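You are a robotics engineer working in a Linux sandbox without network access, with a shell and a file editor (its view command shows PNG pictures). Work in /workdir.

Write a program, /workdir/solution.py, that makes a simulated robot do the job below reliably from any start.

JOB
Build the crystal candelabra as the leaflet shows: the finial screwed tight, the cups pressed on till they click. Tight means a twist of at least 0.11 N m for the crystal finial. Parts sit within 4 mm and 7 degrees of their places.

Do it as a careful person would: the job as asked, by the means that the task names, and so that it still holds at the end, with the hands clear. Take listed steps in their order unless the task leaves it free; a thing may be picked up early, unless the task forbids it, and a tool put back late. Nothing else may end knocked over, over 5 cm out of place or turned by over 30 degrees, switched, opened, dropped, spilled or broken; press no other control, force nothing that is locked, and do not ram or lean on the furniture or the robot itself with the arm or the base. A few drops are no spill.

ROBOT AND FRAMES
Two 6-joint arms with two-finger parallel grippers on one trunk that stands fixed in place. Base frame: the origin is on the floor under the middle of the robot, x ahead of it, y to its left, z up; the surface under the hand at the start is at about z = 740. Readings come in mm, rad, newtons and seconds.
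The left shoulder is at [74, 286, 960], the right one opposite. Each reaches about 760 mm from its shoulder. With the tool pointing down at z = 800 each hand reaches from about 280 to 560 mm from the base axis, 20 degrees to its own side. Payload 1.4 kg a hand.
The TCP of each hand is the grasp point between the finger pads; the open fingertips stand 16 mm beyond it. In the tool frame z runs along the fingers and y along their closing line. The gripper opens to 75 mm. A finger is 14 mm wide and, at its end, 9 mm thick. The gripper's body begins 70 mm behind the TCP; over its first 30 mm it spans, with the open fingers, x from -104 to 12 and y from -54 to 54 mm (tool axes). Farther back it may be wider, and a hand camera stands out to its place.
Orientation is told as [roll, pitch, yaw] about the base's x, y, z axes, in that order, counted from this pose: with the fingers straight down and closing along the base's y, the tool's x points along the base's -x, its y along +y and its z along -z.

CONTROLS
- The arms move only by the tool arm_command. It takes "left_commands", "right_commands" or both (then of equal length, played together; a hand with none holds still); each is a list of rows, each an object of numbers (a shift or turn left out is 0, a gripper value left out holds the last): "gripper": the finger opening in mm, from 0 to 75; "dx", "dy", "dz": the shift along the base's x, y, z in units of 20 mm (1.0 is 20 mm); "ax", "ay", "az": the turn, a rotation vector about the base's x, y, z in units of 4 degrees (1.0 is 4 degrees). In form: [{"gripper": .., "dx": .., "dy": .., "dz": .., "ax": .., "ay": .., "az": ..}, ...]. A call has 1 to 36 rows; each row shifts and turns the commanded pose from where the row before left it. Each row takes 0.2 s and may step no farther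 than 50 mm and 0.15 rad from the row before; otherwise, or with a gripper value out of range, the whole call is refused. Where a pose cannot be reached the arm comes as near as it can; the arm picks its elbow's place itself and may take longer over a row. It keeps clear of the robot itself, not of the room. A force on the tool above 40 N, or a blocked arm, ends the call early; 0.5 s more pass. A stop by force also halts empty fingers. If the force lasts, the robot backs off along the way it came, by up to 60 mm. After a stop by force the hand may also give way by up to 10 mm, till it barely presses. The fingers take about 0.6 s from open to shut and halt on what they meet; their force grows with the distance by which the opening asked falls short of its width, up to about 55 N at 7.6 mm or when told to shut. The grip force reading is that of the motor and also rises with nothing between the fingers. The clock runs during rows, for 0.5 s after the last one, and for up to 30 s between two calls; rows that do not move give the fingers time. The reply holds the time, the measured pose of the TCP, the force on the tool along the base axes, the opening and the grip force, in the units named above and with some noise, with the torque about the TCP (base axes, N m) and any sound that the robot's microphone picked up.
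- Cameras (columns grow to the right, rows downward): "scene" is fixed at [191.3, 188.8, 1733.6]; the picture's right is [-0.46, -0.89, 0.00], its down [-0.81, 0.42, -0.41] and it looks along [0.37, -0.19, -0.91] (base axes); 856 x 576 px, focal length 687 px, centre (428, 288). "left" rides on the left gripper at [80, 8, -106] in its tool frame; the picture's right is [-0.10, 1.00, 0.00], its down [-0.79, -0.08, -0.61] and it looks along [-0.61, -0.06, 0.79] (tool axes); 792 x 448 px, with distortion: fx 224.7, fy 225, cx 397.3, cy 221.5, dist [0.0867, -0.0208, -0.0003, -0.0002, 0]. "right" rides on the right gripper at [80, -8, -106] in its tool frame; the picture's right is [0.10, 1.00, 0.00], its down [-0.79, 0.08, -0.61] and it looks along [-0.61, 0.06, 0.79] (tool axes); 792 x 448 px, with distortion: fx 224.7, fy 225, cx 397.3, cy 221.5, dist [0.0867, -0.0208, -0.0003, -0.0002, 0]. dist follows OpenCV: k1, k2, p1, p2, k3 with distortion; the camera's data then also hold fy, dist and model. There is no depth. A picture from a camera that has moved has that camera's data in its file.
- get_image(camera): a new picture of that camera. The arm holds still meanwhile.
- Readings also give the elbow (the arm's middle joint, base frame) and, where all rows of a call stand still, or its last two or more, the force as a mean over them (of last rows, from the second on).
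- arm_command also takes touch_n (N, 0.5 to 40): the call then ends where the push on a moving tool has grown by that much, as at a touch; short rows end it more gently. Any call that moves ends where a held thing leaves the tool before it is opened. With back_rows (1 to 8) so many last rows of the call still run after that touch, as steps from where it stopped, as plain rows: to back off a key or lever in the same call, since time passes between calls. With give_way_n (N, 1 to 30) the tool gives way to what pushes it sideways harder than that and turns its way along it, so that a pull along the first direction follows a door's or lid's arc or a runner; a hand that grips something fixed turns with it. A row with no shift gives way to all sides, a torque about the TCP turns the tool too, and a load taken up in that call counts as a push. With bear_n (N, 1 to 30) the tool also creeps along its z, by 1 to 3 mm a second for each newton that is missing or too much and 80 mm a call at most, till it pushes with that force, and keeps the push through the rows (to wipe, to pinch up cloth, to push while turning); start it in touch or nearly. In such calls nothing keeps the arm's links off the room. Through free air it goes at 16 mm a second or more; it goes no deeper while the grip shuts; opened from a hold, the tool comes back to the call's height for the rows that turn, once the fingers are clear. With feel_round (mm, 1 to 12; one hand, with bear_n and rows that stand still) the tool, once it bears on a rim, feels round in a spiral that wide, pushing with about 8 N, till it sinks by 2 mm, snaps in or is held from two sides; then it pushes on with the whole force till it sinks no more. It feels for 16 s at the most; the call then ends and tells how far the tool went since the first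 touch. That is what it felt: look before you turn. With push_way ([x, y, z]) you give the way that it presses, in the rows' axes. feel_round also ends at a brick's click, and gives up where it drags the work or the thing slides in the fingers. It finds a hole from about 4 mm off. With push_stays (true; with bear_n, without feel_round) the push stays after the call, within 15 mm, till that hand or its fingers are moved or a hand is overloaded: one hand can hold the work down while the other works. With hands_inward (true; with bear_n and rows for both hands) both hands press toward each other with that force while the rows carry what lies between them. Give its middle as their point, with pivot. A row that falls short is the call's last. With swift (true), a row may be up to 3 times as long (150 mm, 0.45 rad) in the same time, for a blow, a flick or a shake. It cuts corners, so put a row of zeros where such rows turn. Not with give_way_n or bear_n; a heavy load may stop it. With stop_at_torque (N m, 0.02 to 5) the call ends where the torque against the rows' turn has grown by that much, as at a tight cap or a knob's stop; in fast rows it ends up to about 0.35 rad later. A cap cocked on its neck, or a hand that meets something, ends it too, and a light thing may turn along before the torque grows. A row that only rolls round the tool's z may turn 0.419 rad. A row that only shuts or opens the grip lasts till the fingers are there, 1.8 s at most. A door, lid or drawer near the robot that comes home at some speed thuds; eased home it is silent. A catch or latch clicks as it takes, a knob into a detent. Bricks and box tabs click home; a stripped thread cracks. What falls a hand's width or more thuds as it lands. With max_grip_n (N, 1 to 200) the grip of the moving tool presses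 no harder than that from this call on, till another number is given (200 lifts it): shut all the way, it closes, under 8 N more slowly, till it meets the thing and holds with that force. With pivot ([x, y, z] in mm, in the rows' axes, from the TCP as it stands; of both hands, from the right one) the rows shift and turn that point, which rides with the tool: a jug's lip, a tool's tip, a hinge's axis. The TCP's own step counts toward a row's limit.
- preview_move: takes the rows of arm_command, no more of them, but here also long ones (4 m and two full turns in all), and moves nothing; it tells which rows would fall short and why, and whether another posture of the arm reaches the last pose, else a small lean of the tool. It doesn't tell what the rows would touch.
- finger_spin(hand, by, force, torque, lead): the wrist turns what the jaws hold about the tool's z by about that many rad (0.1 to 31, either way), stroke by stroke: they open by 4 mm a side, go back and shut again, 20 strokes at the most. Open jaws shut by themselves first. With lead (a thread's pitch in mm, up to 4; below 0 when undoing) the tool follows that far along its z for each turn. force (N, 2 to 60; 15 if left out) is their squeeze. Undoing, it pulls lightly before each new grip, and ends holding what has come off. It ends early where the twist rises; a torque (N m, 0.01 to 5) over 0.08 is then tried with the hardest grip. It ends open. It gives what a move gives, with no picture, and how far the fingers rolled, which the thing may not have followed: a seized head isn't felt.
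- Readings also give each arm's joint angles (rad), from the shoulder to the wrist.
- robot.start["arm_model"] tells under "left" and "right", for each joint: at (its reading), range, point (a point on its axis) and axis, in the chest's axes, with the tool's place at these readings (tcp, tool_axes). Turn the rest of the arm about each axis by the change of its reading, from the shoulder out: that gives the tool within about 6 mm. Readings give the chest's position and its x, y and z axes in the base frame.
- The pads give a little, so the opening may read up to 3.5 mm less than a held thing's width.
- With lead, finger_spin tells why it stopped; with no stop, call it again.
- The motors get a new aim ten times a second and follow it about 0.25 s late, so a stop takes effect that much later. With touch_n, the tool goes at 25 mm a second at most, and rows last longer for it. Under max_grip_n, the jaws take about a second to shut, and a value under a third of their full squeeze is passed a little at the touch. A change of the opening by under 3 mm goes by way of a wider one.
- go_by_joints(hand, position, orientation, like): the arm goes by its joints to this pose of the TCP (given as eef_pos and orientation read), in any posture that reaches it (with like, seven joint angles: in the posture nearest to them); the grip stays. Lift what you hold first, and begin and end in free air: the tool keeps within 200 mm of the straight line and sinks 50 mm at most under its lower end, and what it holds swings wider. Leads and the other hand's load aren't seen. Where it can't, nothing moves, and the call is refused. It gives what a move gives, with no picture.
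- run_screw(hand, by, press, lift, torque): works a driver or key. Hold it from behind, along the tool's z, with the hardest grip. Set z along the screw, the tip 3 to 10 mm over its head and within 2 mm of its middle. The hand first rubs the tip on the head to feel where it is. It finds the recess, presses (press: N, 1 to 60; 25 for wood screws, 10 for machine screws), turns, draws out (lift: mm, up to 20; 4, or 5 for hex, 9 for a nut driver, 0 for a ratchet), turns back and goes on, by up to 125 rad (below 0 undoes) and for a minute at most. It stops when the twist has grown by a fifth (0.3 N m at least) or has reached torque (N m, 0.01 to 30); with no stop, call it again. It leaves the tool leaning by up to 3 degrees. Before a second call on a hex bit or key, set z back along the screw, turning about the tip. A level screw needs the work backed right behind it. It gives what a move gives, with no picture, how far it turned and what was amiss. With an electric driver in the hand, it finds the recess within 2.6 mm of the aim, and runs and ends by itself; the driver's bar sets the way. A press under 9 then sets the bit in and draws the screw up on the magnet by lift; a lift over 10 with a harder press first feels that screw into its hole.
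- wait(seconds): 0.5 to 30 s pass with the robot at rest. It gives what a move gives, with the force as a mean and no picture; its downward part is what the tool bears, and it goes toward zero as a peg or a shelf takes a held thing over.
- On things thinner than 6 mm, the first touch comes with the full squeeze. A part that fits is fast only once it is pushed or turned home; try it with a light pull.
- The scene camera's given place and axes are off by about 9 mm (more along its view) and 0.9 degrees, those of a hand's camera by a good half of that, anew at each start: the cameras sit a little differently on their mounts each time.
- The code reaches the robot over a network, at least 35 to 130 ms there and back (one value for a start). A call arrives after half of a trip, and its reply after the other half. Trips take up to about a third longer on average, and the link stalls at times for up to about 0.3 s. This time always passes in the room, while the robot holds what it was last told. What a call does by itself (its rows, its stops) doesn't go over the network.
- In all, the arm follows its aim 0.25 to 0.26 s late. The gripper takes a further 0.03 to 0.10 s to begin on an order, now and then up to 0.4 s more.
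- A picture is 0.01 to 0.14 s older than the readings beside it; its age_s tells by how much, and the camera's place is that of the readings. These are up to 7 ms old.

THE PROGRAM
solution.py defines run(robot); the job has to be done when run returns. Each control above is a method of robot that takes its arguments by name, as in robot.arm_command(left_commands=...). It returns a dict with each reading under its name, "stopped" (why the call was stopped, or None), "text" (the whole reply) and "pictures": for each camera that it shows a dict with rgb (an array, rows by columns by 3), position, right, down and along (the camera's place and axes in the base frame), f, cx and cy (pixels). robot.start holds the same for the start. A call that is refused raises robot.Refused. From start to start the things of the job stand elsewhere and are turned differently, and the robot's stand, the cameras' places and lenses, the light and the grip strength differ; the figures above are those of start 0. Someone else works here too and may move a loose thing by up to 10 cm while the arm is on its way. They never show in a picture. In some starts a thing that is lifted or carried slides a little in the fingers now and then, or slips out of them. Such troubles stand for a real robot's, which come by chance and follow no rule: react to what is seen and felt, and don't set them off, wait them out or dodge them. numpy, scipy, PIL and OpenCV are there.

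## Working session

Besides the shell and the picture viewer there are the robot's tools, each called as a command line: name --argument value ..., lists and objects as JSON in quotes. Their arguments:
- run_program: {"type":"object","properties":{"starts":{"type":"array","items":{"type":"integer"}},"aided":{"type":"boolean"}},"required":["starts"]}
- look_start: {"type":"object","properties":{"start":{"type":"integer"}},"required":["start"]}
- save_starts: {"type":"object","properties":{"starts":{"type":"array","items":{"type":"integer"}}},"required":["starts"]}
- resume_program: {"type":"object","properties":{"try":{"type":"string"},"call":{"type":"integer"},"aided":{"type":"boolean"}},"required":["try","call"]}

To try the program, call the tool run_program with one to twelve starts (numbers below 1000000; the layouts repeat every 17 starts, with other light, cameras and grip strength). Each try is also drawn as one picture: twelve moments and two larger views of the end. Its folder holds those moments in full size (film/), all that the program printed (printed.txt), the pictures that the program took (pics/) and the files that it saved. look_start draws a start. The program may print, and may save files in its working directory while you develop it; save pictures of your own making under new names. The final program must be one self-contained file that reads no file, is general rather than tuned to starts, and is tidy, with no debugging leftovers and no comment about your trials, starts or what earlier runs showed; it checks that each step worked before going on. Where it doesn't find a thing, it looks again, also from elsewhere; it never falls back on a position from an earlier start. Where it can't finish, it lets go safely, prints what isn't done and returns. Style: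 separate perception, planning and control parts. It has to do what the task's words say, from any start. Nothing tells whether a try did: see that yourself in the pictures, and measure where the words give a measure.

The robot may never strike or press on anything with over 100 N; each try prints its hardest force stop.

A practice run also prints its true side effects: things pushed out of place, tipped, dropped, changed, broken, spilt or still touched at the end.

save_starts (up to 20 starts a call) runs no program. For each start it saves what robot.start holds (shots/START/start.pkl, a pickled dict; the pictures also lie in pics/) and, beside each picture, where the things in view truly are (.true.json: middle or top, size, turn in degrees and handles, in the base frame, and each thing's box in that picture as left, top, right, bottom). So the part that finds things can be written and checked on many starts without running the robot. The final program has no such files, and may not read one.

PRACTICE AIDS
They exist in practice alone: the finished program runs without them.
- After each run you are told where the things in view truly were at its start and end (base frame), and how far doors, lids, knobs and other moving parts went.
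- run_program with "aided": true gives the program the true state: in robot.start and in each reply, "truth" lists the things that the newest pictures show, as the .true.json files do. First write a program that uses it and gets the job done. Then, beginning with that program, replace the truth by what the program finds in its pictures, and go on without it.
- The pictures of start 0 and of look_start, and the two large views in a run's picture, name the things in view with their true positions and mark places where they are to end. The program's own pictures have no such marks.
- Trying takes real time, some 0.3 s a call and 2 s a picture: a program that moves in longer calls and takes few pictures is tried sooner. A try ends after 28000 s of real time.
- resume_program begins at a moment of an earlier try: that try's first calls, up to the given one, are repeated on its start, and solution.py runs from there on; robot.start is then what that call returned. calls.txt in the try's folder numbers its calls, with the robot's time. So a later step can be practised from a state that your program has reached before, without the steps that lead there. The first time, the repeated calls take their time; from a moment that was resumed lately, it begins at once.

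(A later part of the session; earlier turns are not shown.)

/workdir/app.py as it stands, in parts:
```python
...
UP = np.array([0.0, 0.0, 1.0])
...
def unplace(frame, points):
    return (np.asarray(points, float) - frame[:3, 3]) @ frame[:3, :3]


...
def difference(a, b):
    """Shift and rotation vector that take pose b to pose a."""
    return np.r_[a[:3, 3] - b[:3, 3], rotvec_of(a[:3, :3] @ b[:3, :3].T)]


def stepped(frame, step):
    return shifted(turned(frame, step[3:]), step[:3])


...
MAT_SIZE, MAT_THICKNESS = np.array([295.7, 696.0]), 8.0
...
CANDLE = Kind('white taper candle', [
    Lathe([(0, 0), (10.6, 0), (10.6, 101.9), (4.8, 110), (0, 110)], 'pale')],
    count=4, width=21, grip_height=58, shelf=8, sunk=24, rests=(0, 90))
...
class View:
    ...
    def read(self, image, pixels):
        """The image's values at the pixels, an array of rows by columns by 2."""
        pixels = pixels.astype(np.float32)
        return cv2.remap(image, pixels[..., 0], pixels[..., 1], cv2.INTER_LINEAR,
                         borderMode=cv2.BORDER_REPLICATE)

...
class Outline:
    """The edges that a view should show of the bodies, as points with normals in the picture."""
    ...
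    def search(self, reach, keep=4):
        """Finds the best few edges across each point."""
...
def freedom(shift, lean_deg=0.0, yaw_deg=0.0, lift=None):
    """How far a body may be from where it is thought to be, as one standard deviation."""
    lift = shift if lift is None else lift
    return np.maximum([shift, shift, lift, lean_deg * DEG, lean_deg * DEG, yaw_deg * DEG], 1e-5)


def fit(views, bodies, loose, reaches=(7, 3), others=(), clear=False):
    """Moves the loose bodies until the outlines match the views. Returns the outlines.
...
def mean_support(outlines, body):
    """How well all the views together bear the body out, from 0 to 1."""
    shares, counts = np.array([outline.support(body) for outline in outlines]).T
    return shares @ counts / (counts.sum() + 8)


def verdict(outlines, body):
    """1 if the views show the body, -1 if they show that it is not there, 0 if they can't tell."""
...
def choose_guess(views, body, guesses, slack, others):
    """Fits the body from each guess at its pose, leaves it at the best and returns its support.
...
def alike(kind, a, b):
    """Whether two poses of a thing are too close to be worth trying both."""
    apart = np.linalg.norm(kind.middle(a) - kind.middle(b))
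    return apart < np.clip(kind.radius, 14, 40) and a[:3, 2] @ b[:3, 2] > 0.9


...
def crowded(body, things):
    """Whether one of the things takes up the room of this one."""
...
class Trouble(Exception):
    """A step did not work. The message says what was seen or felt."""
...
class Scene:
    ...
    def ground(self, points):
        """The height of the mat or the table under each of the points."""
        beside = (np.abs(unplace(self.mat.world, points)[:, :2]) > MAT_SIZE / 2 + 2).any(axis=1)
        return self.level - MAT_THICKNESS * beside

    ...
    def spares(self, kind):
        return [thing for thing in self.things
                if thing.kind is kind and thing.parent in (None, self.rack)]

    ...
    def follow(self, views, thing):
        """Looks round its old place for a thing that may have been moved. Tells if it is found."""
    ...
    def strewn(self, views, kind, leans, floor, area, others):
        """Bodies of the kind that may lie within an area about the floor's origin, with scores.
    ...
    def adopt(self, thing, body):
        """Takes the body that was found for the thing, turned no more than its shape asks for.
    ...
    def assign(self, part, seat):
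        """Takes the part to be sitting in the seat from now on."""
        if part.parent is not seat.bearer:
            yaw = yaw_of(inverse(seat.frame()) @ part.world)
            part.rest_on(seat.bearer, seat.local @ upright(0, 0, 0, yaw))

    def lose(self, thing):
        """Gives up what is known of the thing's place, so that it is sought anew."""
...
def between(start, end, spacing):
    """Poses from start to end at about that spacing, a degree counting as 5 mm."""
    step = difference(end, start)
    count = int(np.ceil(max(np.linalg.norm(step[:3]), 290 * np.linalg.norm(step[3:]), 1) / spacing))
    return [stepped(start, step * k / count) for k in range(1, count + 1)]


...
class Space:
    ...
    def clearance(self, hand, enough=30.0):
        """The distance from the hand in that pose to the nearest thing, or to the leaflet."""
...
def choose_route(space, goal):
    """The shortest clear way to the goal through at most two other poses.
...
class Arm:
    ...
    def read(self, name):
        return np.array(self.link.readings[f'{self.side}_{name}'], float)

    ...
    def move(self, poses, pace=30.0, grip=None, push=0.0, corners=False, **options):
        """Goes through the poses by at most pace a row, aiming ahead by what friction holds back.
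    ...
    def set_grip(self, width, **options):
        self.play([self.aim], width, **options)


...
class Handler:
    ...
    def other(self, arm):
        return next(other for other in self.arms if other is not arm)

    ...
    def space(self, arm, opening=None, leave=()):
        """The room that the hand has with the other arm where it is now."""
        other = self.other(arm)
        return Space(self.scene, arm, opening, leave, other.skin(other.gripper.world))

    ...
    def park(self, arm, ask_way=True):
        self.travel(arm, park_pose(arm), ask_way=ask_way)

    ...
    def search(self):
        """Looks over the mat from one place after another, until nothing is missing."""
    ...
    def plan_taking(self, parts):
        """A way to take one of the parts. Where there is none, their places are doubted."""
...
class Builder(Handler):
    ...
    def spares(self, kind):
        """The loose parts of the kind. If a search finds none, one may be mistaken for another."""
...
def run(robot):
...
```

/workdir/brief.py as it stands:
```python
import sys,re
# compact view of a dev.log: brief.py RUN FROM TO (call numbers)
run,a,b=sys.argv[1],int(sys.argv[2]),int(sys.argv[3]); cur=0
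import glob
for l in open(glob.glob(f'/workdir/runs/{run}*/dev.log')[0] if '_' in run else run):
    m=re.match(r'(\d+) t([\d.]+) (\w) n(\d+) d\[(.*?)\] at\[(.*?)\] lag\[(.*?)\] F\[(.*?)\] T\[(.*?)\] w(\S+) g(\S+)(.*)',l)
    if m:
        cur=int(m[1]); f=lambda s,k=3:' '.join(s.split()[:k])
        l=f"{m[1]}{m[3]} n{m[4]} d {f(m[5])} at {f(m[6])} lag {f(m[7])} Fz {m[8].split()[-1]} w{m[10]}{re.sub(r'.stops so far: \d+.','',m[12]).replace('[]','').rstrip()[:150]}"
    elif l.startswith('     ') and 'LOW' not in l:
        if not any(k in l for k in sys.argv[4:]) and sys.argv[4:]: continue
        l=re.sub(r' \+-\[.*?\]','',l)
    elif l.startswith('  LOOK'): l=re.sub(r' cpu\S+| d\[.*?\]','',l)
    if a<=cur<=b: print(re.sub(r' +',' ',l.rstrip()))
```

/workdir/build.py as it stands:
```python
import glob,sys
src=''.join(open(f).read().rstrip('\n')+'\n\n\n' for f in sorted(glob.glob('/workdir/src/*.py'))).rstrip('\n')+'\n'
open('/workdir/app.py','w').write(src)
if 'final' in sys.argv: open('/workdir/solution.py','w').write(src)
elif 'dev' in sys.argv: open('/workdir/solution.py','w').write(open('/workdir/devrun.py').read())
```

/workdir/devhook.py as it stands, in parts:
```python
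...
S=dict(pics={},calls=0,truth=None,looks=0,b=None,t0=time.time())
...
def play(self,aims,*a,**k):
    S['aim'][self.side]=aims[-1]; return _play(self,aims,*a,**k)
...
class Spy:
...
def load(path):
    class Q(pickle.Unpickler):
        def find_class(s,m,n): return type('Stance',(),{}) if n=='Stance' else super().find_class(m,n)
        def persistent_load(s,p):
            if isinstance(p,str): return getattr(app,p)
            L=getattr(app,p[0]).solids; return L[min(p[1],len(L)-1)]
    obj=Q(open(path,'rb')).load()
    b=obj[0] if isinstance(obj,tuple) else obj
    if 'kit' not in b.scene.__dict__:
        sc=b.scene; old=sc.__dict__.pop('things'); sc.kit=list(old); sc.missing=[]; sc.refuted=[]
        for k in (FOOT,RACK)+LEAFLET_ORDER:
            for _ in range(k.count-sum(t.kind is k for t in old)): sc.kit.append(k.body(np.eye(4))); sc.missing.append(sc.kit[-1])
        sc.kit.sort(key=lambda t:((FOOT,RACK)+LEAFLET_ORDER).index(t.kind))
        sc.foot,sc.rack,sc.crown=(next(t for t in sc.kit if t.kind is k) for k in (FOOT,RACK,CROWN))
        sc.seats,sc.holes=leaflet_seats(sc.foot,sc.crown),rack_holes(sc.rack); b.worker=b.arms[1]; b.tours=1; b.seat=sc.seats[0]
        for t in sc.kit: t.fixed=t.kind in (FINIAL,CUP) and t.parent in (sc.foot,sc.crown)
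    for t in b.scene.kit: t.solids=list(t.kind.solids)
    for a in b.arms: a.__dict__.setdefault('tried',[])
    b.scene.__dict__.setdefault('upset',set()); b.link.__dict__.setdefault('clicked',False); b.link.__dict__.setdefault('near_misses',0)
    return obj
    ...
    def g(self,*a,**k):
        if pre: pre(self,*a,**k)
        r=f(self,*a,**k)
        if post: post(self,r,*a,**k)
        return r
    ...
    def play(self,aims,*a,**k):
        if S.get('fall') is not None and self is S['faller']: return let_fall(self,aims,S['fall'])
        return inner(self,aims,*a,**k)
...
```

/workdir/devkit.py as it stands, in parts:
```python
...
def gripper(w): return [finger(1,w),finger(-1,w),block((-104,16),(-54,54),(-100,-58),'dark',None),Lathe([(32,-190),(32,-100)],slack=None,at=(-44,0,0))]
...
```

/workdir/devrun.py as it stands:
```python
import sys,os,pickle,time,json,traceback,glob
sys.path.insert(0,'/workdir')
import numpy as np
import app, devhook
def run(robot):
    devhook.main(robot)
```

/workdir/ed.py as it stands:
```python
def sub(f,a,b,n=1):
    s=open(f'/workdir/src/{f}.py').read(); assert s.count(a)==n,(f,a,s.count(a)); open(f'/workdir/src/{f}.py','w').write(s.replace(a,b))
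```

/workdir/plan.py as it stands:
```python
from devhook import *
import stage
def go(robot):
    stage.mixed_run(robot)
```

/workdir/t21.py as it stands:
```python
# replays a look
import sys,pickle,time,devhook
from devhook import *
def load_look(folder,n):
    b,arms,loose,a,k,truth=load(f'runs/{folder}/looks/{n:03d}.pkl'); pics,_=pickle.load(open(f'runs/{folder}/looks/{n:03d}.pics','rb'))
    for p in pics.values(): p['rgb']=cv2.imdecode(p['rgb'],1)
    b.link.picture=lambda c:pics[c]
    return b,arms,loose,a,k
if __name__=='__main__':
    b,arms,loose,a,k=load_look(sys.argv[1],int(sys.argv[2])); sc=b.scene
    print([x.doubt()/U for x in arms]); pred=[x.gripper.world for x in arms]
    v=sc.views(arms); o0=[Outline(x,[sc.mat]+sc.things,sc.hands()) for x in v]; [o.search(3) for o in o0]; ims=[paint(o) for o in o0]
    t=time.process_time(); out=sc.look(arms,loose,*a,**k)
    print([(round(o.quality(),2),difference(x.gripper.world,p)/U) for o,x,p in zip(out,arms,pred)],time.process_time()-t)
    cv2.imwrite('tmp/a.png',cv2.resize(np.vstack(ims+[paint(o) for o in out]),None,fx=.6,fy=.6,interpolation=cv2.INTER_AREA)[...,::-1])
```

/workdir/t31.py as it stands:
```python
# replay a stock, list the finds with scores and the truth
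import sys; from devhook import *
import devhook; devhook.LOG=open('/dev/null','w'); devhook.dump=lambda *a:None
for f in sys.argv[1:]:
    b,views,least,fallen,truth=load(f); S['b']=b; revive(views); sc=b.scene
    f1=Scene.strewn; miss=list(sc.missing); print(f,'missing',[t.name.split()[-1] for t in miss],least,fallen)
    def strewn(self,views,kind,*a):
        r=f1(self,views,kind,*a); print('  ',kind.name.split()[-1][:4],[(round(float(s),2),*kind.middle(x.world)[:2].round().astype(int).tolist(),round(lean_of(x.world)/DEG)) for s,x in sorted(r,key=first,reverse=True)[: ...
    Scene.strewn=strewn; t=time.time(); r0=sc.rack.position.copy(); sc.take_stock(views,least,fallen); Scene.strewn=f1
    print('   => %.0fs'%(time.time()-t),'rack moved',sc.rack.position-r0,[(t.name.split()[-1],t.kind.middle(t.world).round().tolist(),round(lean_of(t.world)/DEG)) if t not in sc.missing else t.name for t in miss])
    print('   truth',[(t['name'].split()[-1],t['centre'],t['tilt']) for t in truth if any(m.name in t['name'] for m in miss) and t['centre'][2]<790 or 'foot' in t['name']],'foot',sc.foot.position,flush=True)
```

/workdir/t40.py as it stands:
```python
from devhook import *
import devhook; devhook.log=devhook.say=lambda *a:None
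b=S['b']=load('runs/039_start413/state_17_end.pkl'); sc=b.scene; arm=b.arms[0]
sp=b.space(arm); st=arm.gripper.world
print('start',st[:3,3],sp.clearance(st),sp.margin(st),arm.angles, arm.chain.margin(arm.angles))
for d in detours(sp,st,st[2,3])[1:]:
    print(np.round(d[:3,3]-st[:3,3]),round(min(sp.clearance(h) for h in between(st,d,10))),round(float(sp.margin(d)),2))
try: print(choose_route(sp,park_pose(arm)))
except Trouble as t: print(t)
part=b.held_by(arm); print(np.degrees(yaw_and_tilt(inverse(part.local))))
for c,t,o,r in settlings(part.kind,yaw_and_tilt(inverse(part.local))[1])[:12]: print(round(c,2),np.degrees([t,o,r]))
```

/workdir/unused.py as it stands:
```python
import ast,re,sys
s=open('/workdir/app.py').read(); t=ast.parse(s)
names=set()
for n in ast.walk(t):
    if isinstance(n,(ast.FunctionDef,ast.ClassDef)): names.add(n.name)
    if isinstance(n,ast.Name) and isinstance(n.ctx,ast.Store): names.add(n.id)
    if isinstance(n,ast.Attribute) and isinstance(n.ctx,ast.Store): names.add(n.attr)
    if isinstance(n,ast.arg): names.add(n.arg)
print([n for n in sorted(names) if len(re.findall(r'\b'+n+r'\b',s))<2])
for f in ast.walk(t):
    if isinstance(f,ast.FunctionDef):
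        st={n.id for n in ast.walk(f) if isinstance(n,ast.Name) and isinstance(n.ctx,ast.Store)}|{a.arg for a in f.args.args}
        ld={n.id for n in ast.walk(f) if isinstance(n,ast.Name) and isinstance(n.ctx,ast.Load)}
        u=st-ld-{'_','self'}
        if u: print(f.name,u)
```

```bash
cd /workdir && python3 brief.py 039_start418 905 983 | grep -v 'LOOK\|LOW\|^ ' | cut -c1-330
```

```text
905r n8 d 57.9 -87.1 54.6 at 375.5 -246.7 961.9 lag 0.4 2.2 -2.9 Fz -0.3 w19.8
907r n6 d -18.9 126.4 -0.9 at 357.4 -121.4 961. lag 1.2 1.1 -3. Fz -0.8 w19.8
follow rack [ 523.1 -256.6 747.6] True [ 523.1 -256.6 747.6]
## stock [] [('candle', [315.0, -321.0, 758.0], 90)]
909r n11 d 23. -200. -148.3 at 378.5 -319.7 811.8 lag -0.7 2.8 -3.9 Fz 0.1 w40.8
## pick white taper candle [ 315.1 -321.5 758.2] lean 90 right [-3.4 0.8]
follow rack [ 523.2 -256.5 747.6] False [ 523.2 -256.5 747.6]
911r n7 d -6.9 1. -51.3 at 376. -319.4 763.6 lag 3.7 2. -0.8 Fz 2.9 w40.8
912r n2 d -1.9 -2.2 -1.5 at 376. -320.1 763.2 lag 5.6 3.5 0.3 Fz 1.9 w40.8
913r n2 d -1.7 -1.5 -1. at 376. -320.5 763.2 lag 7.2 4.6 1.3 Fz 5.3 w40.6
914r n2 d -1.7 -1.2 -1. at 375.7 -320.6 763.5 lag 8.6 5.7 2.7 Fz 3.7 w40.6
915r n2 d -1.5 -1.1 -1.2 at 375.6 -320.8 763.4 lag 10. 6.6 3.7 Fz 4.9 w40.6
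916r n1 d 0. 0. 0. at 374.6 -325.1 763. lag 9. 2.3 3.3 Fz 3.9 w19.3 {'max_grip_n': 40.0}
917r n6 d 11.3 2.4 32.9 at 377.1 -322.9 785.5 lag 0.1 2.2 -7.1 Fz -0.9 w19.3
919l n7 d -64.5 -19.4 50. at 300. 70.4 1015.8 lag 3.7 3.7 2.2 Fz -1.4 w74.7
920r n28 d 21.1 294.2 222.8 at 397.8 -30.5 1005.6 lag -0.3 0.4 -9.8 Fz 0.0 w19.3
923r n2 d -1.5 -0.5 -14.1 at 398.1 -29.8 1002.1 lag 1.6 1.6 0.9 Fz 3.0 w19.3
924r n2 d -2.6 1.2 -2.9 at 396.9 -28.8 1001.8 lag 2.9 1.4 3.5 Fz 2.4 w19.3
925r n2 d -0.2 -2.2 -2.9 at 396.3 -30.6 994.7 lag 2.6 1.8 -0.7 Fz -0.6 w19.3
926r n3 d 1.3 -0.1 8. at 396.7 -31.3 995.4 lag 1.7 1.2 -8. Fz -0.9 w19.3
927r n2 d 0.9 0.8 5. at 396.1 -30.8 997.9 lag 0.1 0.9 -10.5 Fz -1.7 w19.3
## enter
930r n2 d 0.3 3. -4.1 at 396.1 -28.8 996.9 lag -0.2 -0. -7.4 Fz 0.9 w19.3
931r n2 d 1.4 -1.4 -0.1 at 396.5 -29.4 996.7 lag -1.2 0.7 -7.4 Fz 1.3 w19.3
932r n2 d 1. -0.7 -0. at 397.3 -30.3 995.4 lag -1.4 0.5 -8.7 Fz -1.0 w19.3
933r n2 d 0.6 0.5 -3. at 397.3 -29.2 994.7 lag -2.1 1.1 -6.5 Fz 1.4 w19.3
934r n2 d -1.3 -0.9 -5.7 at 397.3 -29.5 989.5 lag -0.8 1.7 -6. Fz 0.0 w19.3
## entered [-0.7 -0.3 -4.4]
935r n6 d -1.6 -0.9 -26.5 at 397.4 -28.8 982.2 lag 0.9 3.3 13.2 Fz 3.9 w19.3
936r n1 d 0. 0. 0. at 396.8 -27.9 983.2 lag 0.3 4.2 14.2 Fz -0.4 w32.8 ["right hand out of reach, approached as far as the arm can: row 1 (row 1: the arm can't take that pose from this posture; short by 0.0 mm and 0.07
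## A step did not work: the right hand stopped: right hand out of reach, approached as far as the arm can: row 1 (row 1: the arm can't take that pose from this posture; short by 0.0 mm and 0.07 rad).
937l n0 d 0. 0. 0. at 299. 69.4 1016.2 lag 2.7 2.7 2.6 Fz -0.1 w74.7 {'seconds': 0.5}
937r n0 d 0. 0. 0. at 396.8 -27.9 983.2 lag 0.3 4.2 14.2 Fz -0.1 w32.8 {'seconds': 0.5}
938r n7 d 0.9 0.6 34.7 at 397.8 -30.2 997. lag 0.1 -2.9 -20.9 Fz -1.2 w32.8
939l n9 d 159.8 212.4 -74.8 at 456.5 278.9 941.4 lag 0.4 -0.2 2.6 Fz -0.9 w19.9
941r n20 d -57.3 -296.5 -4.9 at 340.8 -325.3 994.1 lag 0.3 -1.6 -18.9 Fz -3.0 w32.8
942l n11 d -198.1 -263.2 2.2 at 260.4 17. 945.2 lag 2.4 1.2 4.2 Fz -0.5 w19.9
944l n9 d 234.4 130.2 37.5 at 493.5 147.7 982.4 lag 1.1 1.7 3.9 Fz -2.7 w19.9
946r n8 d 107.1 1.4 -74.6 at 447.2 -325. 919.5 lag -0.4 -2.7 -19. Fz -0.4 w32.8
948r n18 d -151.8 275.2 0.2 at 295.7 -51.8 920.7 lag -0.1 -4.7 -17.9 Fz -1.4 w32.8
follow rack [ 523.2 -256.5 747.6] True [ 522.8 -257. 747.6]
## stock [] []
950l n9 d -248.3 -24.6 55. at 247.5 122.5 1036.6 lag 3.4 1.1 3.1 Fz 1.6 w75.2
951r n25 d 100.4 16. 72.7 at 397. -34.7 995.2 lag 0.8 -3.6 -16.1 Fz 0.8 w32.8
954r n5 d 1.1 -2.2 16.9 at 396.9 -35.8 1006.5 lag -0.5 -2.5 -21.7 Fz -2.2 w32.8
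955r n3 d -1.6 1.3 11.6 at 394.9 -35.4 1016.6 lag -0.9 -3.4 -23.2 Fz 0.0 w32.8
## enter
958r n3 d -5.1 -3.2 14.2 at 391.8 -37.8 1034.8 lag 1.1 -2.6 -19.2 Fz -0.5 w32.8
959r n2 d -0.6 -0.4 -0.8 at 390. -38.6 1032.9 lag -0.1 -3. -20.3 Fz -0.3 w32.8
960r n2 d 2.6 1.5 -0.4 at 390.4 -38.9 1032.8 lag -2.3 -4.8 -20.1 Fz 0.7 w32.8
961r n2 d 1.6 0.8 -0.2 at 392.2 -37.9 1032.2 lag -2.1 -4.6 -20.5 Fz 0.1 w32.8
962r n2 d -1. -0.8 -5.8 at 392.4 -38.4 1030. lag -1. -4.3 -16.9 Fz 0.8 w32.8
963r n2 d 1.5 0.9 -1.1 at 393.1 -37.8 1028.1 lag -1.8 -4.7 -17.6 Fz 0.6 w32.8
964r n2 d 0.9 0.6 -2.4 at 394.9 -37.3 1023.4 lag -0.8 -4.8 -20. Fz 0.7 w32.8
## entered [ 0.9 0. -7.8]
965r n8 d -1.6 -1.7 -35.1 at 394.1 -37.8 991.6 lag -0.1 -3.5 -16.6 Fz 0.0 w32.8
966r n1 d 0. 0. 0. at 394.1 -37.8 991.6 lag -0.1 -3.5 -16.6 Fz 0.7 w32.8
967r n6 d -29.6 -40.4 -16.9 at 364.3 -77.5 971.6 lag -0.3 -2.9 -19.7 Fz 0.2 w32.8
## candle r t91 c969 2022s in7
970l n10 d 84.2 161.8 -86.9 at 328.2 283.3 948.5 lag -0.1 0. 2. Fz -1.4 w19.9
972l n6 d 105.9 -105.6 -28. at 435.1 180.2 922.5 lag 0.8 2.5 4. Fz 0.2 w19.9
974l n11 d -112.5 -51.6 -7.8 at 325.6 129. 913.6 lag 3.8 3. 2.9 Fz 0.3 w19.9
976r n18 d -50.6 -243.9 -39.1 at 315.6 -323.7 935.7 lag 1.6 -5.1 -16.5 Fz 1.1 w19.6
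978r n6 d 111.3 102.6 -34.5 at 425.3 -219.8 899.2 lag 0. -3.9 -18.5 Fz -1.1 w19.6
980r n14 d -108.5 55.8 -6.3 at 316.3 -164.4 891.4 lag -0.5 -4.2 -20. Fz 0.4 w19.6
follow rack [ 522.9 -256.8 747.6] False [ 522.9 -256.8 747.6]
## stock [] []
982r n7 d 24.2 -161.2 101.7 at 339.6 -323. 992.8 lag -1.3 -1.6 -20.3 Fz 1.6 w19.6
983l n8 d 18. 206.3 101.3 at 340.2 333.8 1014.6 lag 0.4 1.5 2.6 Fz -0.5 w19.9
## The candelabra is built.
## checkpoint end call 983 t 2060.5 real 5878
```

```bash
cd /workdir && grep -h -o 'out of reach.*' runs/03[2-9]_*/printed.txt | sed 's/out of reach, approached as far as the arm can: //' | cut -c1-200 | sort | uniq -c | sort -rn | head -50; python3 - <<'E'
import pickle
r=pickle.load(open('/workdir/runs/039_start418/replies.pkl','rb'))
for c,k,rep in r:
    if c in (935,936): print(c,rep['text'])
E
```

```text
      7 row 1 (row 1: the arm would meet the robot's body; short by 5.0 mm and 0.0 rad).
      5 row 1 (row 1: the arm would meet the other arm; short by 4.0 mm and 0.0 rad).
      1 row 9 (row 9: the arm would meet the other arm; short by 9.0 mm and 0.087 rad).
      1 row 9 (row 9: the arm would meet the other arm; short by 4.0 mm and 0.0 rad).
      1 row 8 (row 8: the arm would meet the other arm; short by 7.0 mm and 0.0 rad)
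      1 row 6 (row 6: the arm would meet the robot's body; short by 14.0 mm and 0.0 rad).
      1 row 5 (row 5: the arm would meet the other arm; short by 6.0 mm and 0.0 rad).
      1 row 4 (row 4: the arm would meet the robot's body; short by 5.0 mm and 0.0 rad).
      1 row 3 (row 3: the arm would meet the robot's body; short by 15.0 mm and 0.0 rad).
      1 row 3 (row 3: joint 4 at its end (1 is at the shoulder); short by 16.0 mm and 0.0 rad).
      1 row 3 (row 3: joint 4 at its end (1 is at the shoulder); short by 14.0 mm and 0.017 rad).
      1 row 2 (row 2: the arm would meet the other arm; short by 10.0 mm and 0.0 rad).
      1 row 2 (row 2: joint 4 at its end (1 is at the shoulder); short by 8.0 mm and 0.0 rad).
      1 row 2 (row 2: joint 4 at its end (1 is at the shoulder); short by 3.0 mm and 0.0 rad).
      1 row 18 (row 18: the arm would meet the robot's body; short by 7.0 mm and 0.105 rad).
      1 row 15 (row 15: the arm would meet the other arm; short by 32.0 mm and 0.0 rad).
      1 row 1 (row 1: the arm would meet the robot's body; short by 4.0 mm and 0.0 rad).
      1 row 1 (row 1: the arm would meet the other arm; short by 5.0 mm and 0.0 rad).
      1 row 1 (row 1: the arm can't take that pose from this posture; short by 0.0 mm and 0.07 rad).
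935 t: 1952.0
left_eef_pos: [299.0, 69.5, 1016.2]
left_orientation: [-0.009, -0.647, -0.731]
left_contact_force: [-0.3, 0.6, 0.3]
left_ft_torque: [-0.02, -0.05, 0.01]
left_width: 74.7
left_grip_force: 0.0
left_joint angles: [0.77, -0.188, 0.0, 1.939, 0.744, 1.585, 0.031]
left_elbow: [38.5, 319.7, 1216.8]
right_eef_pos: [397.4, -28.8, 982.2]
right_orientation: [-2.927, -1.456, -2.442]
right_contact_force: [-4.8, -2.4, 3.9]
right_ft_torque: [-0.07, 0.27, -0.04]
right_width: 19.3
right_grip_force: 33.7
right_joint angles: [0.531, 0.204, 0.0, 2.667, -1.422, 1.189, 0.021]
right_elbow: [124.7, -260.5, 1219.1]
right joints allow a turn about the tool's z of: [1.396, -1.047]
chest position: [-0.1, -0.0, 960.0]
chest axes: [[1.0, 0.0, 0.0001], [0.0, 1.0, 0.0001], [-0.0001, -0.0001, 1.0]]
936 t: 1953.8
left_eef_pos: [299.0, 69.4, 1016.2]
left_orientation: [-0.009, -0.647, -0.731]
left_contact_force: [0.3, -0.1, -0.3]
left_mean force: [0.12, -0.22, 0.28]
left_ft_torque: [-0.01, -0.05, 0.01]
left_width: 74.7
left_grip_force: 0.0
left_joint angles: [0.77, -0.188, 0.0, 1.939, 0.744, 1.585, 0.031]
left_elbow: [38.5, 319.7, 1216.8]
right_eef_pos: [396.8, -27.9, 983.2]
right_orientation: [-2.932, -1.454, -2.435]
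right_contact_force: [0.1, 0.2, -0.4]
right_mean force: [0.19, -0.07, 0.2]
right_ft_torque: [-0.03, 0.02, -0.02]
right_width: 32.8
right_grip_force: 0.0
right_joint angles: [0.534, 0.202, 0.0, 2.667, -1.421, 1.189, 0.021]
right_elbow: [123.3, -261.5, 1218.3]
right hand out of reach, approached as far as the arm can: row 1 (row 1: the arm can't take that pose from this posture; short by 0.0 mm and 0.07 rad)
right joints allow a turn about the tool's z of: [1.222, -0.873]
chest position: [-0.0, 0.1, 960.0]
chest axes: [[1.0, 0.0, 0.0], [0.0, 1.0, 0.0], [0.0, 0.0, 1.0]]
```

```bash
cd /workdir && rm -rf /tmp/src_039 && cp -r src /tmp/src_039 && cat ed.py && cat > /tmp/e1.py <<'E'
from ed import sub
# --- control: aim after a short move, held-up check
sub('60_control','''    Tried lists the poses at which it has been sent to grip something.
''','''    Tried lists the poses at which it has been sent to grip something. After a move that fell
    short it is adrift: its aim is known only roughly, until the next move shows it.
''')
sub('60_control','''        self.aim, self.lead, self.tried = self.reading, np.zeros(6), []
''','''        self.aim, self.lead, self.tried, self.adrift = self.reading, np.zeros(6), [], False
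''')
sub('60_control','''            if stopped:
                raise (''','''            if stopped:
                self.adrift = not self.link.readings['stopped']
                raise (''')
sub('60_control','''        self.play(aims[1:], grip, **options)

''','''        self.play(aims[1:], grip, **options)
        if self.adrift:
            self.aim = stepped(self.aim, difference(self.gripper.world, poses[-1]))
            self.adrift = False

    def relax(self):
        self.play(between(self.aim, self.reading, 20))

''')
sub('70_job','''        arm.move(way, 26 if part else 40, grip, -part.kind.weight if part else 0, corners=True)
''','''        arm.move(way, 26 if part else 40, grip, -part.kind.weight if part else 0, corners=True)
        if np.linalg.norm(arm.gripper.position - goal[:3, 3]) > 35:
            arm.relax()
            raise Trouble(f'the {arm.side} hand is held up on its way')
''')
sub('70_job','''        elif part and arm.width > 0.4 * part.kind.width:
''','''        elif part and arm.width > 0.4 * part.kind.width and arm.read('grip_force') > 5:
''')
sub('70_job','''        arm.set_grip(part.kind.width + 12)
        self.scene.assign(part, seat)
''','''        self.scene.assign(part, seat)
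        arm.set_grip(part.kind.width + 12)
''')
# --- scene
sub('70_job','''        foot, crown = self.scene.foot, self.scene.crown
        loose = {foot: freedom(1, 0.25, lift=0),
                 part: freedom(slip, 0.3 * slip, slip if part.kind.yaw_period else 0)}
        if crown.parent is foot and part is not crown:
            loose[crown] = freedom(0.4, 0.4, 2)
''','''        loose = self.scene.sway()
        loose[part] = freedom(slip, 0.3 * slip, slip if part.kind.yaw_period else 0)
''')
sub('38_scene','''    def hands(self):
''','''    def sway(self):
        """How far the foot, and the crown if it is on, may have shifted since they were seen."""
        loose = {self.foot: freedom(1, 0.25, lift=0)}
        if self.crown.parent is self.foot:
            loose[self.crown] = freedom(0.4, 0.4, 2)
        return loose

    def hands(self):
''')
sub('38_scene','''        if self.rack in self.things:
            self.follow(views, self.rack)
''','''        if self.rack in self.things:
            self.follow(views, self.rack)
        if self.foot in self.things:
            fit(views, self.things, self.sway(), (10, 5, 3))
''')
sub('38_scene','''                if verdict(outlines, thing) and mean_support(outlines, thing) < self.SEEN:
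                    self.lose(thing)
''','''                support = mean_support(outlines, thing) + 0.08 * self.is_faint(thing)
                if verdict(outlines, thing) and support < self.SEEN:
                    self.lose(thing)
''')
sub('38_scene','''    def discredit(self, body):
        """What counts against a find: that a closer look has shown nothing there before, or that
        it lies on the pale table, where the mat's edge looks like that of a part.
        """
        refusals = sum(kind is body.kind and alike(kind, frame, body.world)
                       for kind, frame in self.refuted)
        return 0.08 * (refusals + (self.ground([body.kind.middle(body.world)])[0] < self.level))
''','''    def is_faint(self, body):
        """Whether it is seen against something as pale as itself, and full of other edges.

        That is the leaflet for a candle on the crown, and the table for a part at the mat's edge.
        """
        if body.parent:
            return body.kind is CANDLE and body.parent is self.crown
        middle = unplace(self.mat.world, body.kind.middle(body.world))
        return (np.abs(middle[:2]) > MAT_SIZE / 2 - 15).any()

    def discredit(self, body):
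        """What counts against a find: that it is faint, or that a closer look has refuted it."""
        refusals = sum(kind is body.kind and alike(kind, frame, body.world)
                       for kind, frame in self.refuted)
        return 0.08 * (refusals + self.is_faint(body) * (2 if body.parent else 1))
''')
sub('38_scene','''        found = self.strewn(views, thing.kind, [0], floor, (125, 125), others + self.hands())
        for score, body in sorted(found, key=first, reverse=True):
            if score > self.SURELY_SEEN and not crowded(body, others):
                before, slack = thing.local, freedom(1, 0, bool(thing.kind.yaw_period), lift=0)
                self.adopt(thing, body)
                choose_guess(views, thing, [before, thing.local], slack, others + self.hands())
''','''        covers = others + self.hands()
        found = self.strewn(views, thing.kind, [0], floor, (125, 125), covers)
        for score, body in sorted(found, key=first, reverse=True):
            in_sight = sum(len(Outline(view, [body], covers).points) for view in views)
            if (score > self.SURELY_SEEN and in_sight > thing.kind.radius
                    and not crowded(body, others)):
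                before, slack = thing.local, freedom(1, 0, bool(thing.kind.yaw_period), lift=0)
                self.adopt(thing, body)
                choose_guess(views, thing, [before, thing.local], slack, covers)
''')
# --- plan: sideways detours
sub('50_plan','''    """An end of a way, and poses to go round by: drawn in, or raised to the level and above.
''','''    """An end of a way, and poses to go round by: drawn in or aside, raised to the level or above.
''')
sub('50_plan','''              for rise in sorted(rises) for back in (0, 70, 140) if rise or back]
''','''              for rise in sorted(rises) for back in (0, 70, 140) if rise or back]
    shifts += [(np.cross(UP, inward) * side + inward + UP) * 60 for side in (1, -1)]
''')
E
python3 /tmp/e1.py && sed -i "s/for a in b.arms: a.__dict__.setdefault('tried',\[\])/for a in b.arms: a.__dict__.setdefault('tried',[]); a.__dict__.setdefault('adrift',False)/" devhook.py && python3 build.py dev && export OMP_NUM_THREADS=1 OPENBLAS_NUM_THREADS=1 && python3 t40.py | head -20; grep -h ' w[0-9.]* g' runs/036_start20[0-3]/dev.log | python3 -c "
import sys,re,numpy as np
v=np.array([re.search(r' w([\d.]+) g([\d.]+)',l).groups() for l in sys.stdin],float)
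print(np.histogram(v[:,1],[0,.5,2,5,10,15,20,25,30,40,60]))"
```

```text
def sub(f,a,b,n=1):
    s=open(f'/workdir/src/{f}.py').read(); assert s.count(a)==n,(f,a,s.count(a)); open(f'/workdir/src/{f}.py','w').write(s.replace(a,b))
start [ 604.6 -147.2  862.3] 8.42279178085407 0.34476418147907295 [0.7 1.2 0.7 0.2 1.5 0. ] 0.34299999999999997
[-265.  472.  143.] -7 0.47
[-54.  44.   0.] 2 0.6
[-108.   89.    0.] -19 0.93
[ 0.  0. 35.] 8 0.23
[-54.  44.  35.] 1 0.99
[-108.   89.   35.] -11 1.0
[ 0.  0. 70.] 8 -0.1
[-54.  44.  70.] 1 0.92
[-108.   89.   70.] 1 1.0
[  0.   0. 120.] 8 -1.0
[-54.  44. 120.] 1 0.77
[-108.   89.  120.] 1 1.0
[-84.  -8.  60.] 6 0.84
[-8. 84. 60.] -13 0.83
the left hand has no clear way
[-39.9  59.5]
1.23 [-30.   0.  90.]
1.97 [-30. -40.  90.]
1.97 [-30.  40.  90.]
(array([638,   0,   0,   0,   0,   1, 408,  51, 864,   0]), array([ 0. ,  0.5,  2. ,  5. , 10. , 15. , 20. , 25. , 30. , 40. , 60. ]))
```

```bash
cd /workdir && grep -c 'no clear way' runs/03*/printed.txt | grep -v ':0'; grep -h 'did not work' runs/03[2-9]*/printed.txt | sed 's/A step did not work: //; s/[0-9.]\+/N/g; s/left\|right/X/g; s/crystal ball bead\|rhinestone spacer\|pink barrel bead\|crystal finial\|pink crystal drop\|candle cup\|white taper candle/P/' | cut -c1-70 | sort | uniq -c | sort -rn; sed -n '/place for the right hand is not free/,+3p' runs/039_start418/dev.log | cut -c1-200; ls runs/039_start418/*.pkl
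```

```text
runs/039_start410/printed.txt:1
runs/039_start413/printed.txt:5
runs/039_start417/printed.txt:1
     33 no hand can take the PN
     30 the P has been movedN
     28 the P is not seen where it wasN
     26 the X hand stopped: X hand out of reach, approached as far as the arm 
     16 the held thing X the tool (practice)N
     10 the X hand does not get to its placeN
      8 Stopping: too many steps did not workN
      6 the fingers closed to N mm on the PN
      4 the X hand stopped: stopped in row N (X hand): the held thing X the to
      4 the P does not enterN
      2 the place for the X hand is not freeN
      2 the fingers closed to N mm on the finialN
      2 the cup does not clickN
      2 the X hand stopped: stopped in row N (X hand): the arm was blocked; th
      1 the crown is not seen where it wasN
      1 the X hand has no clear wayN
      1 the X hand finds no place to watch fromN
## A step did not work: the place for the right hand is not free.
622 t1200.0 l n0 d[0. 0. 0. 0. 0. 0.] at[ 337.4  332.8 1009.5] lag[ 0.   0.6  2.1  0.1 -0.1  0.7] F[-1.5, -0.3, -0.1] T[0.05, 0.02, 0.03] w40.6 g0.1 {'seconds': 0.5}  
622 t1200.0 r n0 d[0. 0. 0. 0. 0. 0.] at[ 428.2 -182.3  985.3] lag[-0.5 -1.2 -2.5 -0.4 -0.1  0.4] F[-0.2, 0.0, -0.2] T[0.02, 0.0, -0.02] w75.0 g0.1 {'seconds': 0.5}  
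## A step did not work: the place for the right hand is not free.
runs/039_start418/replies.pkl
runs/039_start418/state_120_bead.pkl
runs/039_start418/state_146_crown.pkl
runs/039_start418/state_157_crown.pkl
runs/039_start418/state_338_finial.pkl
runs/039_start418/state_366_drop.pkl
runs/039_start418/state_400_drop.pkl
runs/039_start418/state_410_trouble.pkl
runs/039_start418/state_457_drop.pkl
runs/039_start418/state_487_drop.pkl
runs/039_start418/state_516_cup.pkl
runs/039_start418/state_548_cup.pkl
runs/039_start418/state_578_cup.pkl
runs/039_start418/state_594_trouble.pkl
runs/039_start418/state_620_cup.pkl
runs/039_start418/state_621_trouble.pkl
runs/039_start418/state_622_trouble.pkl
runs/039_start418/state_62_bead.pkl
runs/039_start418/state_656_candle.pkl
runs/039_start418/state_685_candle.pkl
runs/039_start418/state_695_trouble.pkl
runs/039_start418/state_737_candle.pkl
runs/039_start418/state_784_trouble.pkl
runs/039_start418/state_808_trouble.pkl
runs/039_start418/state_822_trouble.pkl
runs/039_start418/state_867_trouble.pkl
runs/039_start418/state_898_trouble.pkl
runs/039_start418/state_90_spacer.pkl
runs/039_start418/state_936_trouble.pkl
runs/039_start418/state_969_candle.pkl
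runs/039_start418/state_983_end.pkl
```

```bash
cd /workdir && export OMP_NUM_THREADS=1 OPENBLAS_NUM_THREADS=1; cat > t43.py <<'E'
from t13 import *
b=S['b']=load('runs/039_start418/state_621_trouble.pkl'); sc=b.scene
for a in b.arms: print(a.side,a.gripper.position,a.width)
t=b.plan_taking(sc.spares(CANDLE)); print(story,t.opening,t.poses[0][:3,3],t.part.position)
for op in (t.opening,75):
    sp=b.space(t.arm,op); print(op,[sp.clearance(p) for p in t.poses])
E
python3 t43.py
```

```text
left [ 335.6  324.3 1007. ] 40.6
right [ 428.5 -190.4  983.8] 75.0
['r(y-5,t56,th55)'] 41 [ 595.6 -229.7  871. ] [ 599.4 -230.3  755.8]
41 [np.float64(9.985295912070358), np.float64(9.826012178275002), np.float64(7.258846835038474)]
75 [np.float64(-0.4672433053953551), np.float64(-6.570328030496777), np.float64(-7.061247178058813)]
```

```bash
cd /workdir && cat > /tmp/e2.py <<'E'
from ed import sub
sub('70_job','''        try:
            way = choose_route(self.space(arm, max(grip or 0, arm.width)), goal)
        except Trouble:
            if not ask_way:
                raise
            self.park(self.other(arm), ask_way=False)
            way = choose_route(self.space(arm, max(grip or 0, arm.width)), goal)
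''','''        if grip is not None and grip < arm.width - 2:
            arm.set_grip(grip)
        try:
            way = choose_route(self.space(arm, grip), goal)
        except Trouble:
            if not ask_way:
                raise
            self.park(self.other(arm), ask_way=False)
            way = choose_route(self.space(arm, grip), goal)
''')
E
python3 /tmp/e2.py && python3 build.py dev && export OMP_NUM_THREADS=1 OPENBLAS_NUM_THREADS=1 && (timeout 500 python3 t13.py 5 2 > /tmp/a.txt 2>&1 & (timeout 500 python3 t31.py runs/039_start418/looks/stock_765.pkl runs/039_start418/looks/stock_773.pkl runs/039_start411/looks/stock_707.pkl runs/039_start411/looks/stock_766.pkl runs/039_start414/looks/stock_*7?.pkl; python3 t21.py 039_start416 153;  python3 t21.py 039_start417 109) > /tmp/b.txt 2>&1; wait); cut -c1-200 /tmp/a.txt; cut -c1-250 /tmp/b.txt
```

```text
OK   cup 90 (418, -75) az -78 cpu3 r(y-78,t-30,th60)
OK   drop 84 (453, -90) az 143 cpu14 r(y1,t55,th-27,back,NIP0) rest84@386,-223,az84 r(y84,t-4,th80)
OK   candle 90 (447, -112) az -83 cpu3 r(y-83,t-30,th60)
OK   finial 0 (427, -44) az 133 cpu23 r(y45,t55,th55,back,NIP0) rest0@387,-103,az31 r(y43,t40,th40)
OK   bead 0 (397, 85) az -174 cpu2 l(y-33,t45,th45)
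OK   cup 70 (452, -89) az -23 cpu10 r(y-12,t50,th118,back,NIP15) rest70@386,-303,az-6 r(y-6,t-0,th70)
OK   drop 84 (406, -63) az -128 cpu7 r(y54,t45,th-39,back,NIP0) rest84@386,-223,az121 r(y121,t-34,th50)
OK   candle 90 (466, -178) az 96 cpu5 r(y96,t20,th110,back) rest90@386,-303,az-0 r(y-0,t-10,th80)
OK   cup 0 (474, -73) az -17 cpu26 r(y9,t55,th55,back,NIP15) rest0@386,-303,az97 r(y-0,t30,th30)
OK   drop 84 (443, -61) az -48 cpu12 r(y-1,t55,th136,back,NIP0) rest84@386,-223,az-34 r(y-34,t6,th90)
OK   candle 0 (480, -108) az 50 cpu5 r(y49,t60,th60)
OK   finial 180 (380, -204) az -45 cpu14 r(y125,t-30,th150) rest90@386,-263,az7 r(y7,t-0,th90)
OK   bead 0 (429, 2) az 107 cpu3 r(y27,t45,th45)
OK   cup 0 (431, -132) az 158 cpu2 r(y48,t35,th35)
OK   drop 84 (418, -7) az -140 cpu3 l(y-140,t-34,th50)
OK   candle 0 (430, -77) az -28 cpu2 r(y43,t55,th55)
runs/039_start418/looks/stock_765.pkl missing ['candle'] 0.42 True
   rack [(0.31, 523, -204, 0)]
   cand [(0.57, 652, 29, 90), (0.57, 640, 14, 90), (0.57, 652, 46, 90), (0.57, 652, 26, 90), (0.56, 652, 53, 90)]
   => 28s rack moved [-0.3  0.2  0. ] [('candle', [652.0, 29.0, 750.0], 90)]
   truth [('foot', [491.0, -25.0, 838.0], 0), ('candle', [371.0, -319.0, 759.0], 90)] foot [490.1 -32.  747.6]
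runs/039_start418/looks/stock_773.pkl missing ['candle'] 0.36 True
   rack [(0.68, 523, -256, 0), (0.3, 605, -323, 0), (0.28, 573, -227, 0)]
   cand [(0.71, 370, -326, 90), (0.67, 369, -320, 90), (0.58, 366, -312, 90), (0.54, 366, -309, 90), (0.54, 374, -340, 90)]
   => 18s rack moved [ 0.  -0.2  0. ] [('candle', [370.0, -326.0, 758.0], 90)]
   truth [('foot', [491.0, -25.0, 838.0], 0), ('candle', [371.0, -319.0, 759.0], 90)] foot [491.4 -30.9 747.6]
runs/039_start411/looks/stock_707.pkl missing ['cup'] 0.42 True
   rack [(0.66, 541, -231, 0), (0.41, 541, -249, 0)]
   cup [(0.53, 386, -305, 0), (0.4, 387, -311, 180), (0.37, 387, -320, 0), (0.36, 654, 245, 0), (0.36, 654, 148, 0)]
   => 32s rack moved [-0.3 -0.2  0. ] [('cup', [386.0, -305.0, 761.0], 0)]
   truth [('foot', [493.0, -6.0, 838.0], 0), ('cup', [379.0, -303.0, 764.0], 0), ('cup', [618.0, -110.0, 767.0], 24)] foot [494.3  -5.1 745.1]
runs/039_start411/looks/stock_766.pkl missing ['cup'] 0.42 True
   rack [(0.63, 541, -231, 0), (0.49, 541, -231, 0), (0.41, 616, -229, 0), (0.27, 584, -208, 0)]
   cup [(0.41, 655, 144, 0), (0.39, 651, 189, 0), (0.39, 661, 41, 0), (0.39, 652, 205, 0), (0.39, 652, 219, 0)]
   => 25s rack moved [ 0.1 -0.1 -0. ] ['candle cup']
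   truth [('foot', [493.0, -6.0, 838.0], 0), ('cup', [618.0, -110.0, 767.0], 24)] foot [494.2  -5.3 745.1]
runs/039_start414/looks/stock_177.pkl missing ['bead'] 0.42 True
   rack [(0.59, 538, -232, 0), (0.34, 603, -256, 0), (0.31, 577, -201, 0)]
   bead [(0.43, 648, -52, 49), (0.41, 658, -68, 49), (0.4, 661, -57, 0), (0.4, 662, -35, 0), (0.4, 661, 51, 0)]
   => 16s rack moved [0.2 0.1 0. ] ['crystal ball bead']
   truth [('foot', [495.0, -5.0, 838.0], 0), ('bead', [-2509.0, -310.0, 20.0], 90)] foot [496.5  -4.9 745.4]
runs/039_start414/looks/stock_276.pkl missing ['bead'] 0.36 True
   rack [(0.62, 538, -233, 0), (0.38, 538, -178, 0)]
   bead [(0.45, 658, -94, 49), (0.41, 657, 102, 49), (0.41, 661, -116, 0), (0.4, 661, -96, 0), (0.38, 649, -114, 49)]
   => 24s rack moved [-0.4 -0.2  0. ] ['crystal ball bead']
   truth [('foot', [495.0, -5.0, 838.0], 0), ('bead', [-2509.0, -310.0, 20.0], 90)] foot [496.6  -5.1 745.4]
[array([1.7, 1.6, 1.7, 0.4, 0.4, 0.4])]
follow rack [ 536.  -233.3  748.2] False [ 536.  -233.3  748.2]
[(np.float64(0.71), array([ 0.4, -0.8,  0.1,  0. , -0. , -0.1]))] 2.403232011
[array([2.3, 2.4, 2.3, 0.5, 0.5, 0.5])]
follow foot [493.3 -17.3 748.3] False [493.3 -17.3 748.3]
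[(np.float64(0.77), array([-0.2, -1.6, -0.8,  0. , -0.4,  0.3]))] 0.5145513509999999
```

```bash
cd /workdir && export OMP_NUM_THREADS=1 OPENBLAS_NUM_THREADS=1; python3 - <<'E' > /tmp/edge.txt
import re,glob,ast
for f in sorted(glob.glob('runs/03[89]_*/dev.log')+glob.glob('runs/027_*/dev.log')):
    cur=0
    for l in open(f):
        m=re.match(r'(\d+) t',l)
        if m: cur=int(m[1])
        if l.startswith('## stock') and cur>12:
            try: x=ast.literal_eval(l[l.index('] [')+2:])
            except Exception: continue
            for n,p,lean in x:
                if p[2]<765 and (p[0]<375 or abs(p[1]+5)>325): print(f[:-8],cur+1,n,p,lean)
E
cat /tmp/edge.txt
```

```text
runs/038_start400 482 drop [344.0, 293.0, 748.0] 84
runs/038_start400 631 cup [373.0, -308.0, 745.0] 0
runs/038_start404 509 drop [350.0, 292.0, 752.0] 84
runs/038_start405 467 drop [348.0, 291.0, 751.0] 84
runs/038_start406 368 finial [364.0, -313.0, 756.0] 90
runs/038_start407 441 drop [361.0, -281.0, 749.0] 84
runs/038_start407 901 candle [369.0, -263.0, 757.0] 90
runs/039_start411 198 finial [348.0, -104.0, 760.0] 90
runs/039_start416 568 drop [346.0, -137.0, 751.0] 84
runs/039_start416 593 drop [342.0, -308.0, 751.0] 84
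runs/039_start417 86 spacer [367.0, 104.0, 748.0] 0
runs/039_start417 510 drop [363.0, 327.0, 751.0] 84
runs/039_start418 432 drop [352.0, -104.0, 751.0] 84
runs/039_start418 773 candle [356.0, -273.0, 758.0] 90
runs/039_start418 908 candle [315.0, -321.0, 758.0] 90
runs/039_start419 216 bead [373.0, 301.0, 749.0] 0
```

```bash
cd /workdir && python3 - <<'E'
from ed import sub
sub('38_scene','''        return 0.08 * (refusals + self.is_faint(body) * (2 if body.parent else 1))
''','''        return 0.08 * refusals + 0.15 * self.is_faint(body)
''')
E
cat > plan.py <<'E'
from devhook import *
def go(robot):
    app.run(robot)
E
python3 build.py dev && python3 unused.py; awk 'length>100' app.py; python3 -m pyflakes app.py 2>/dev/null; df -h /workdir | tail -1; du -sh runs
```

```text
[]
outline {'eye'}
/dev/vda        252G   14G   68G  17% /
12G	runs
```

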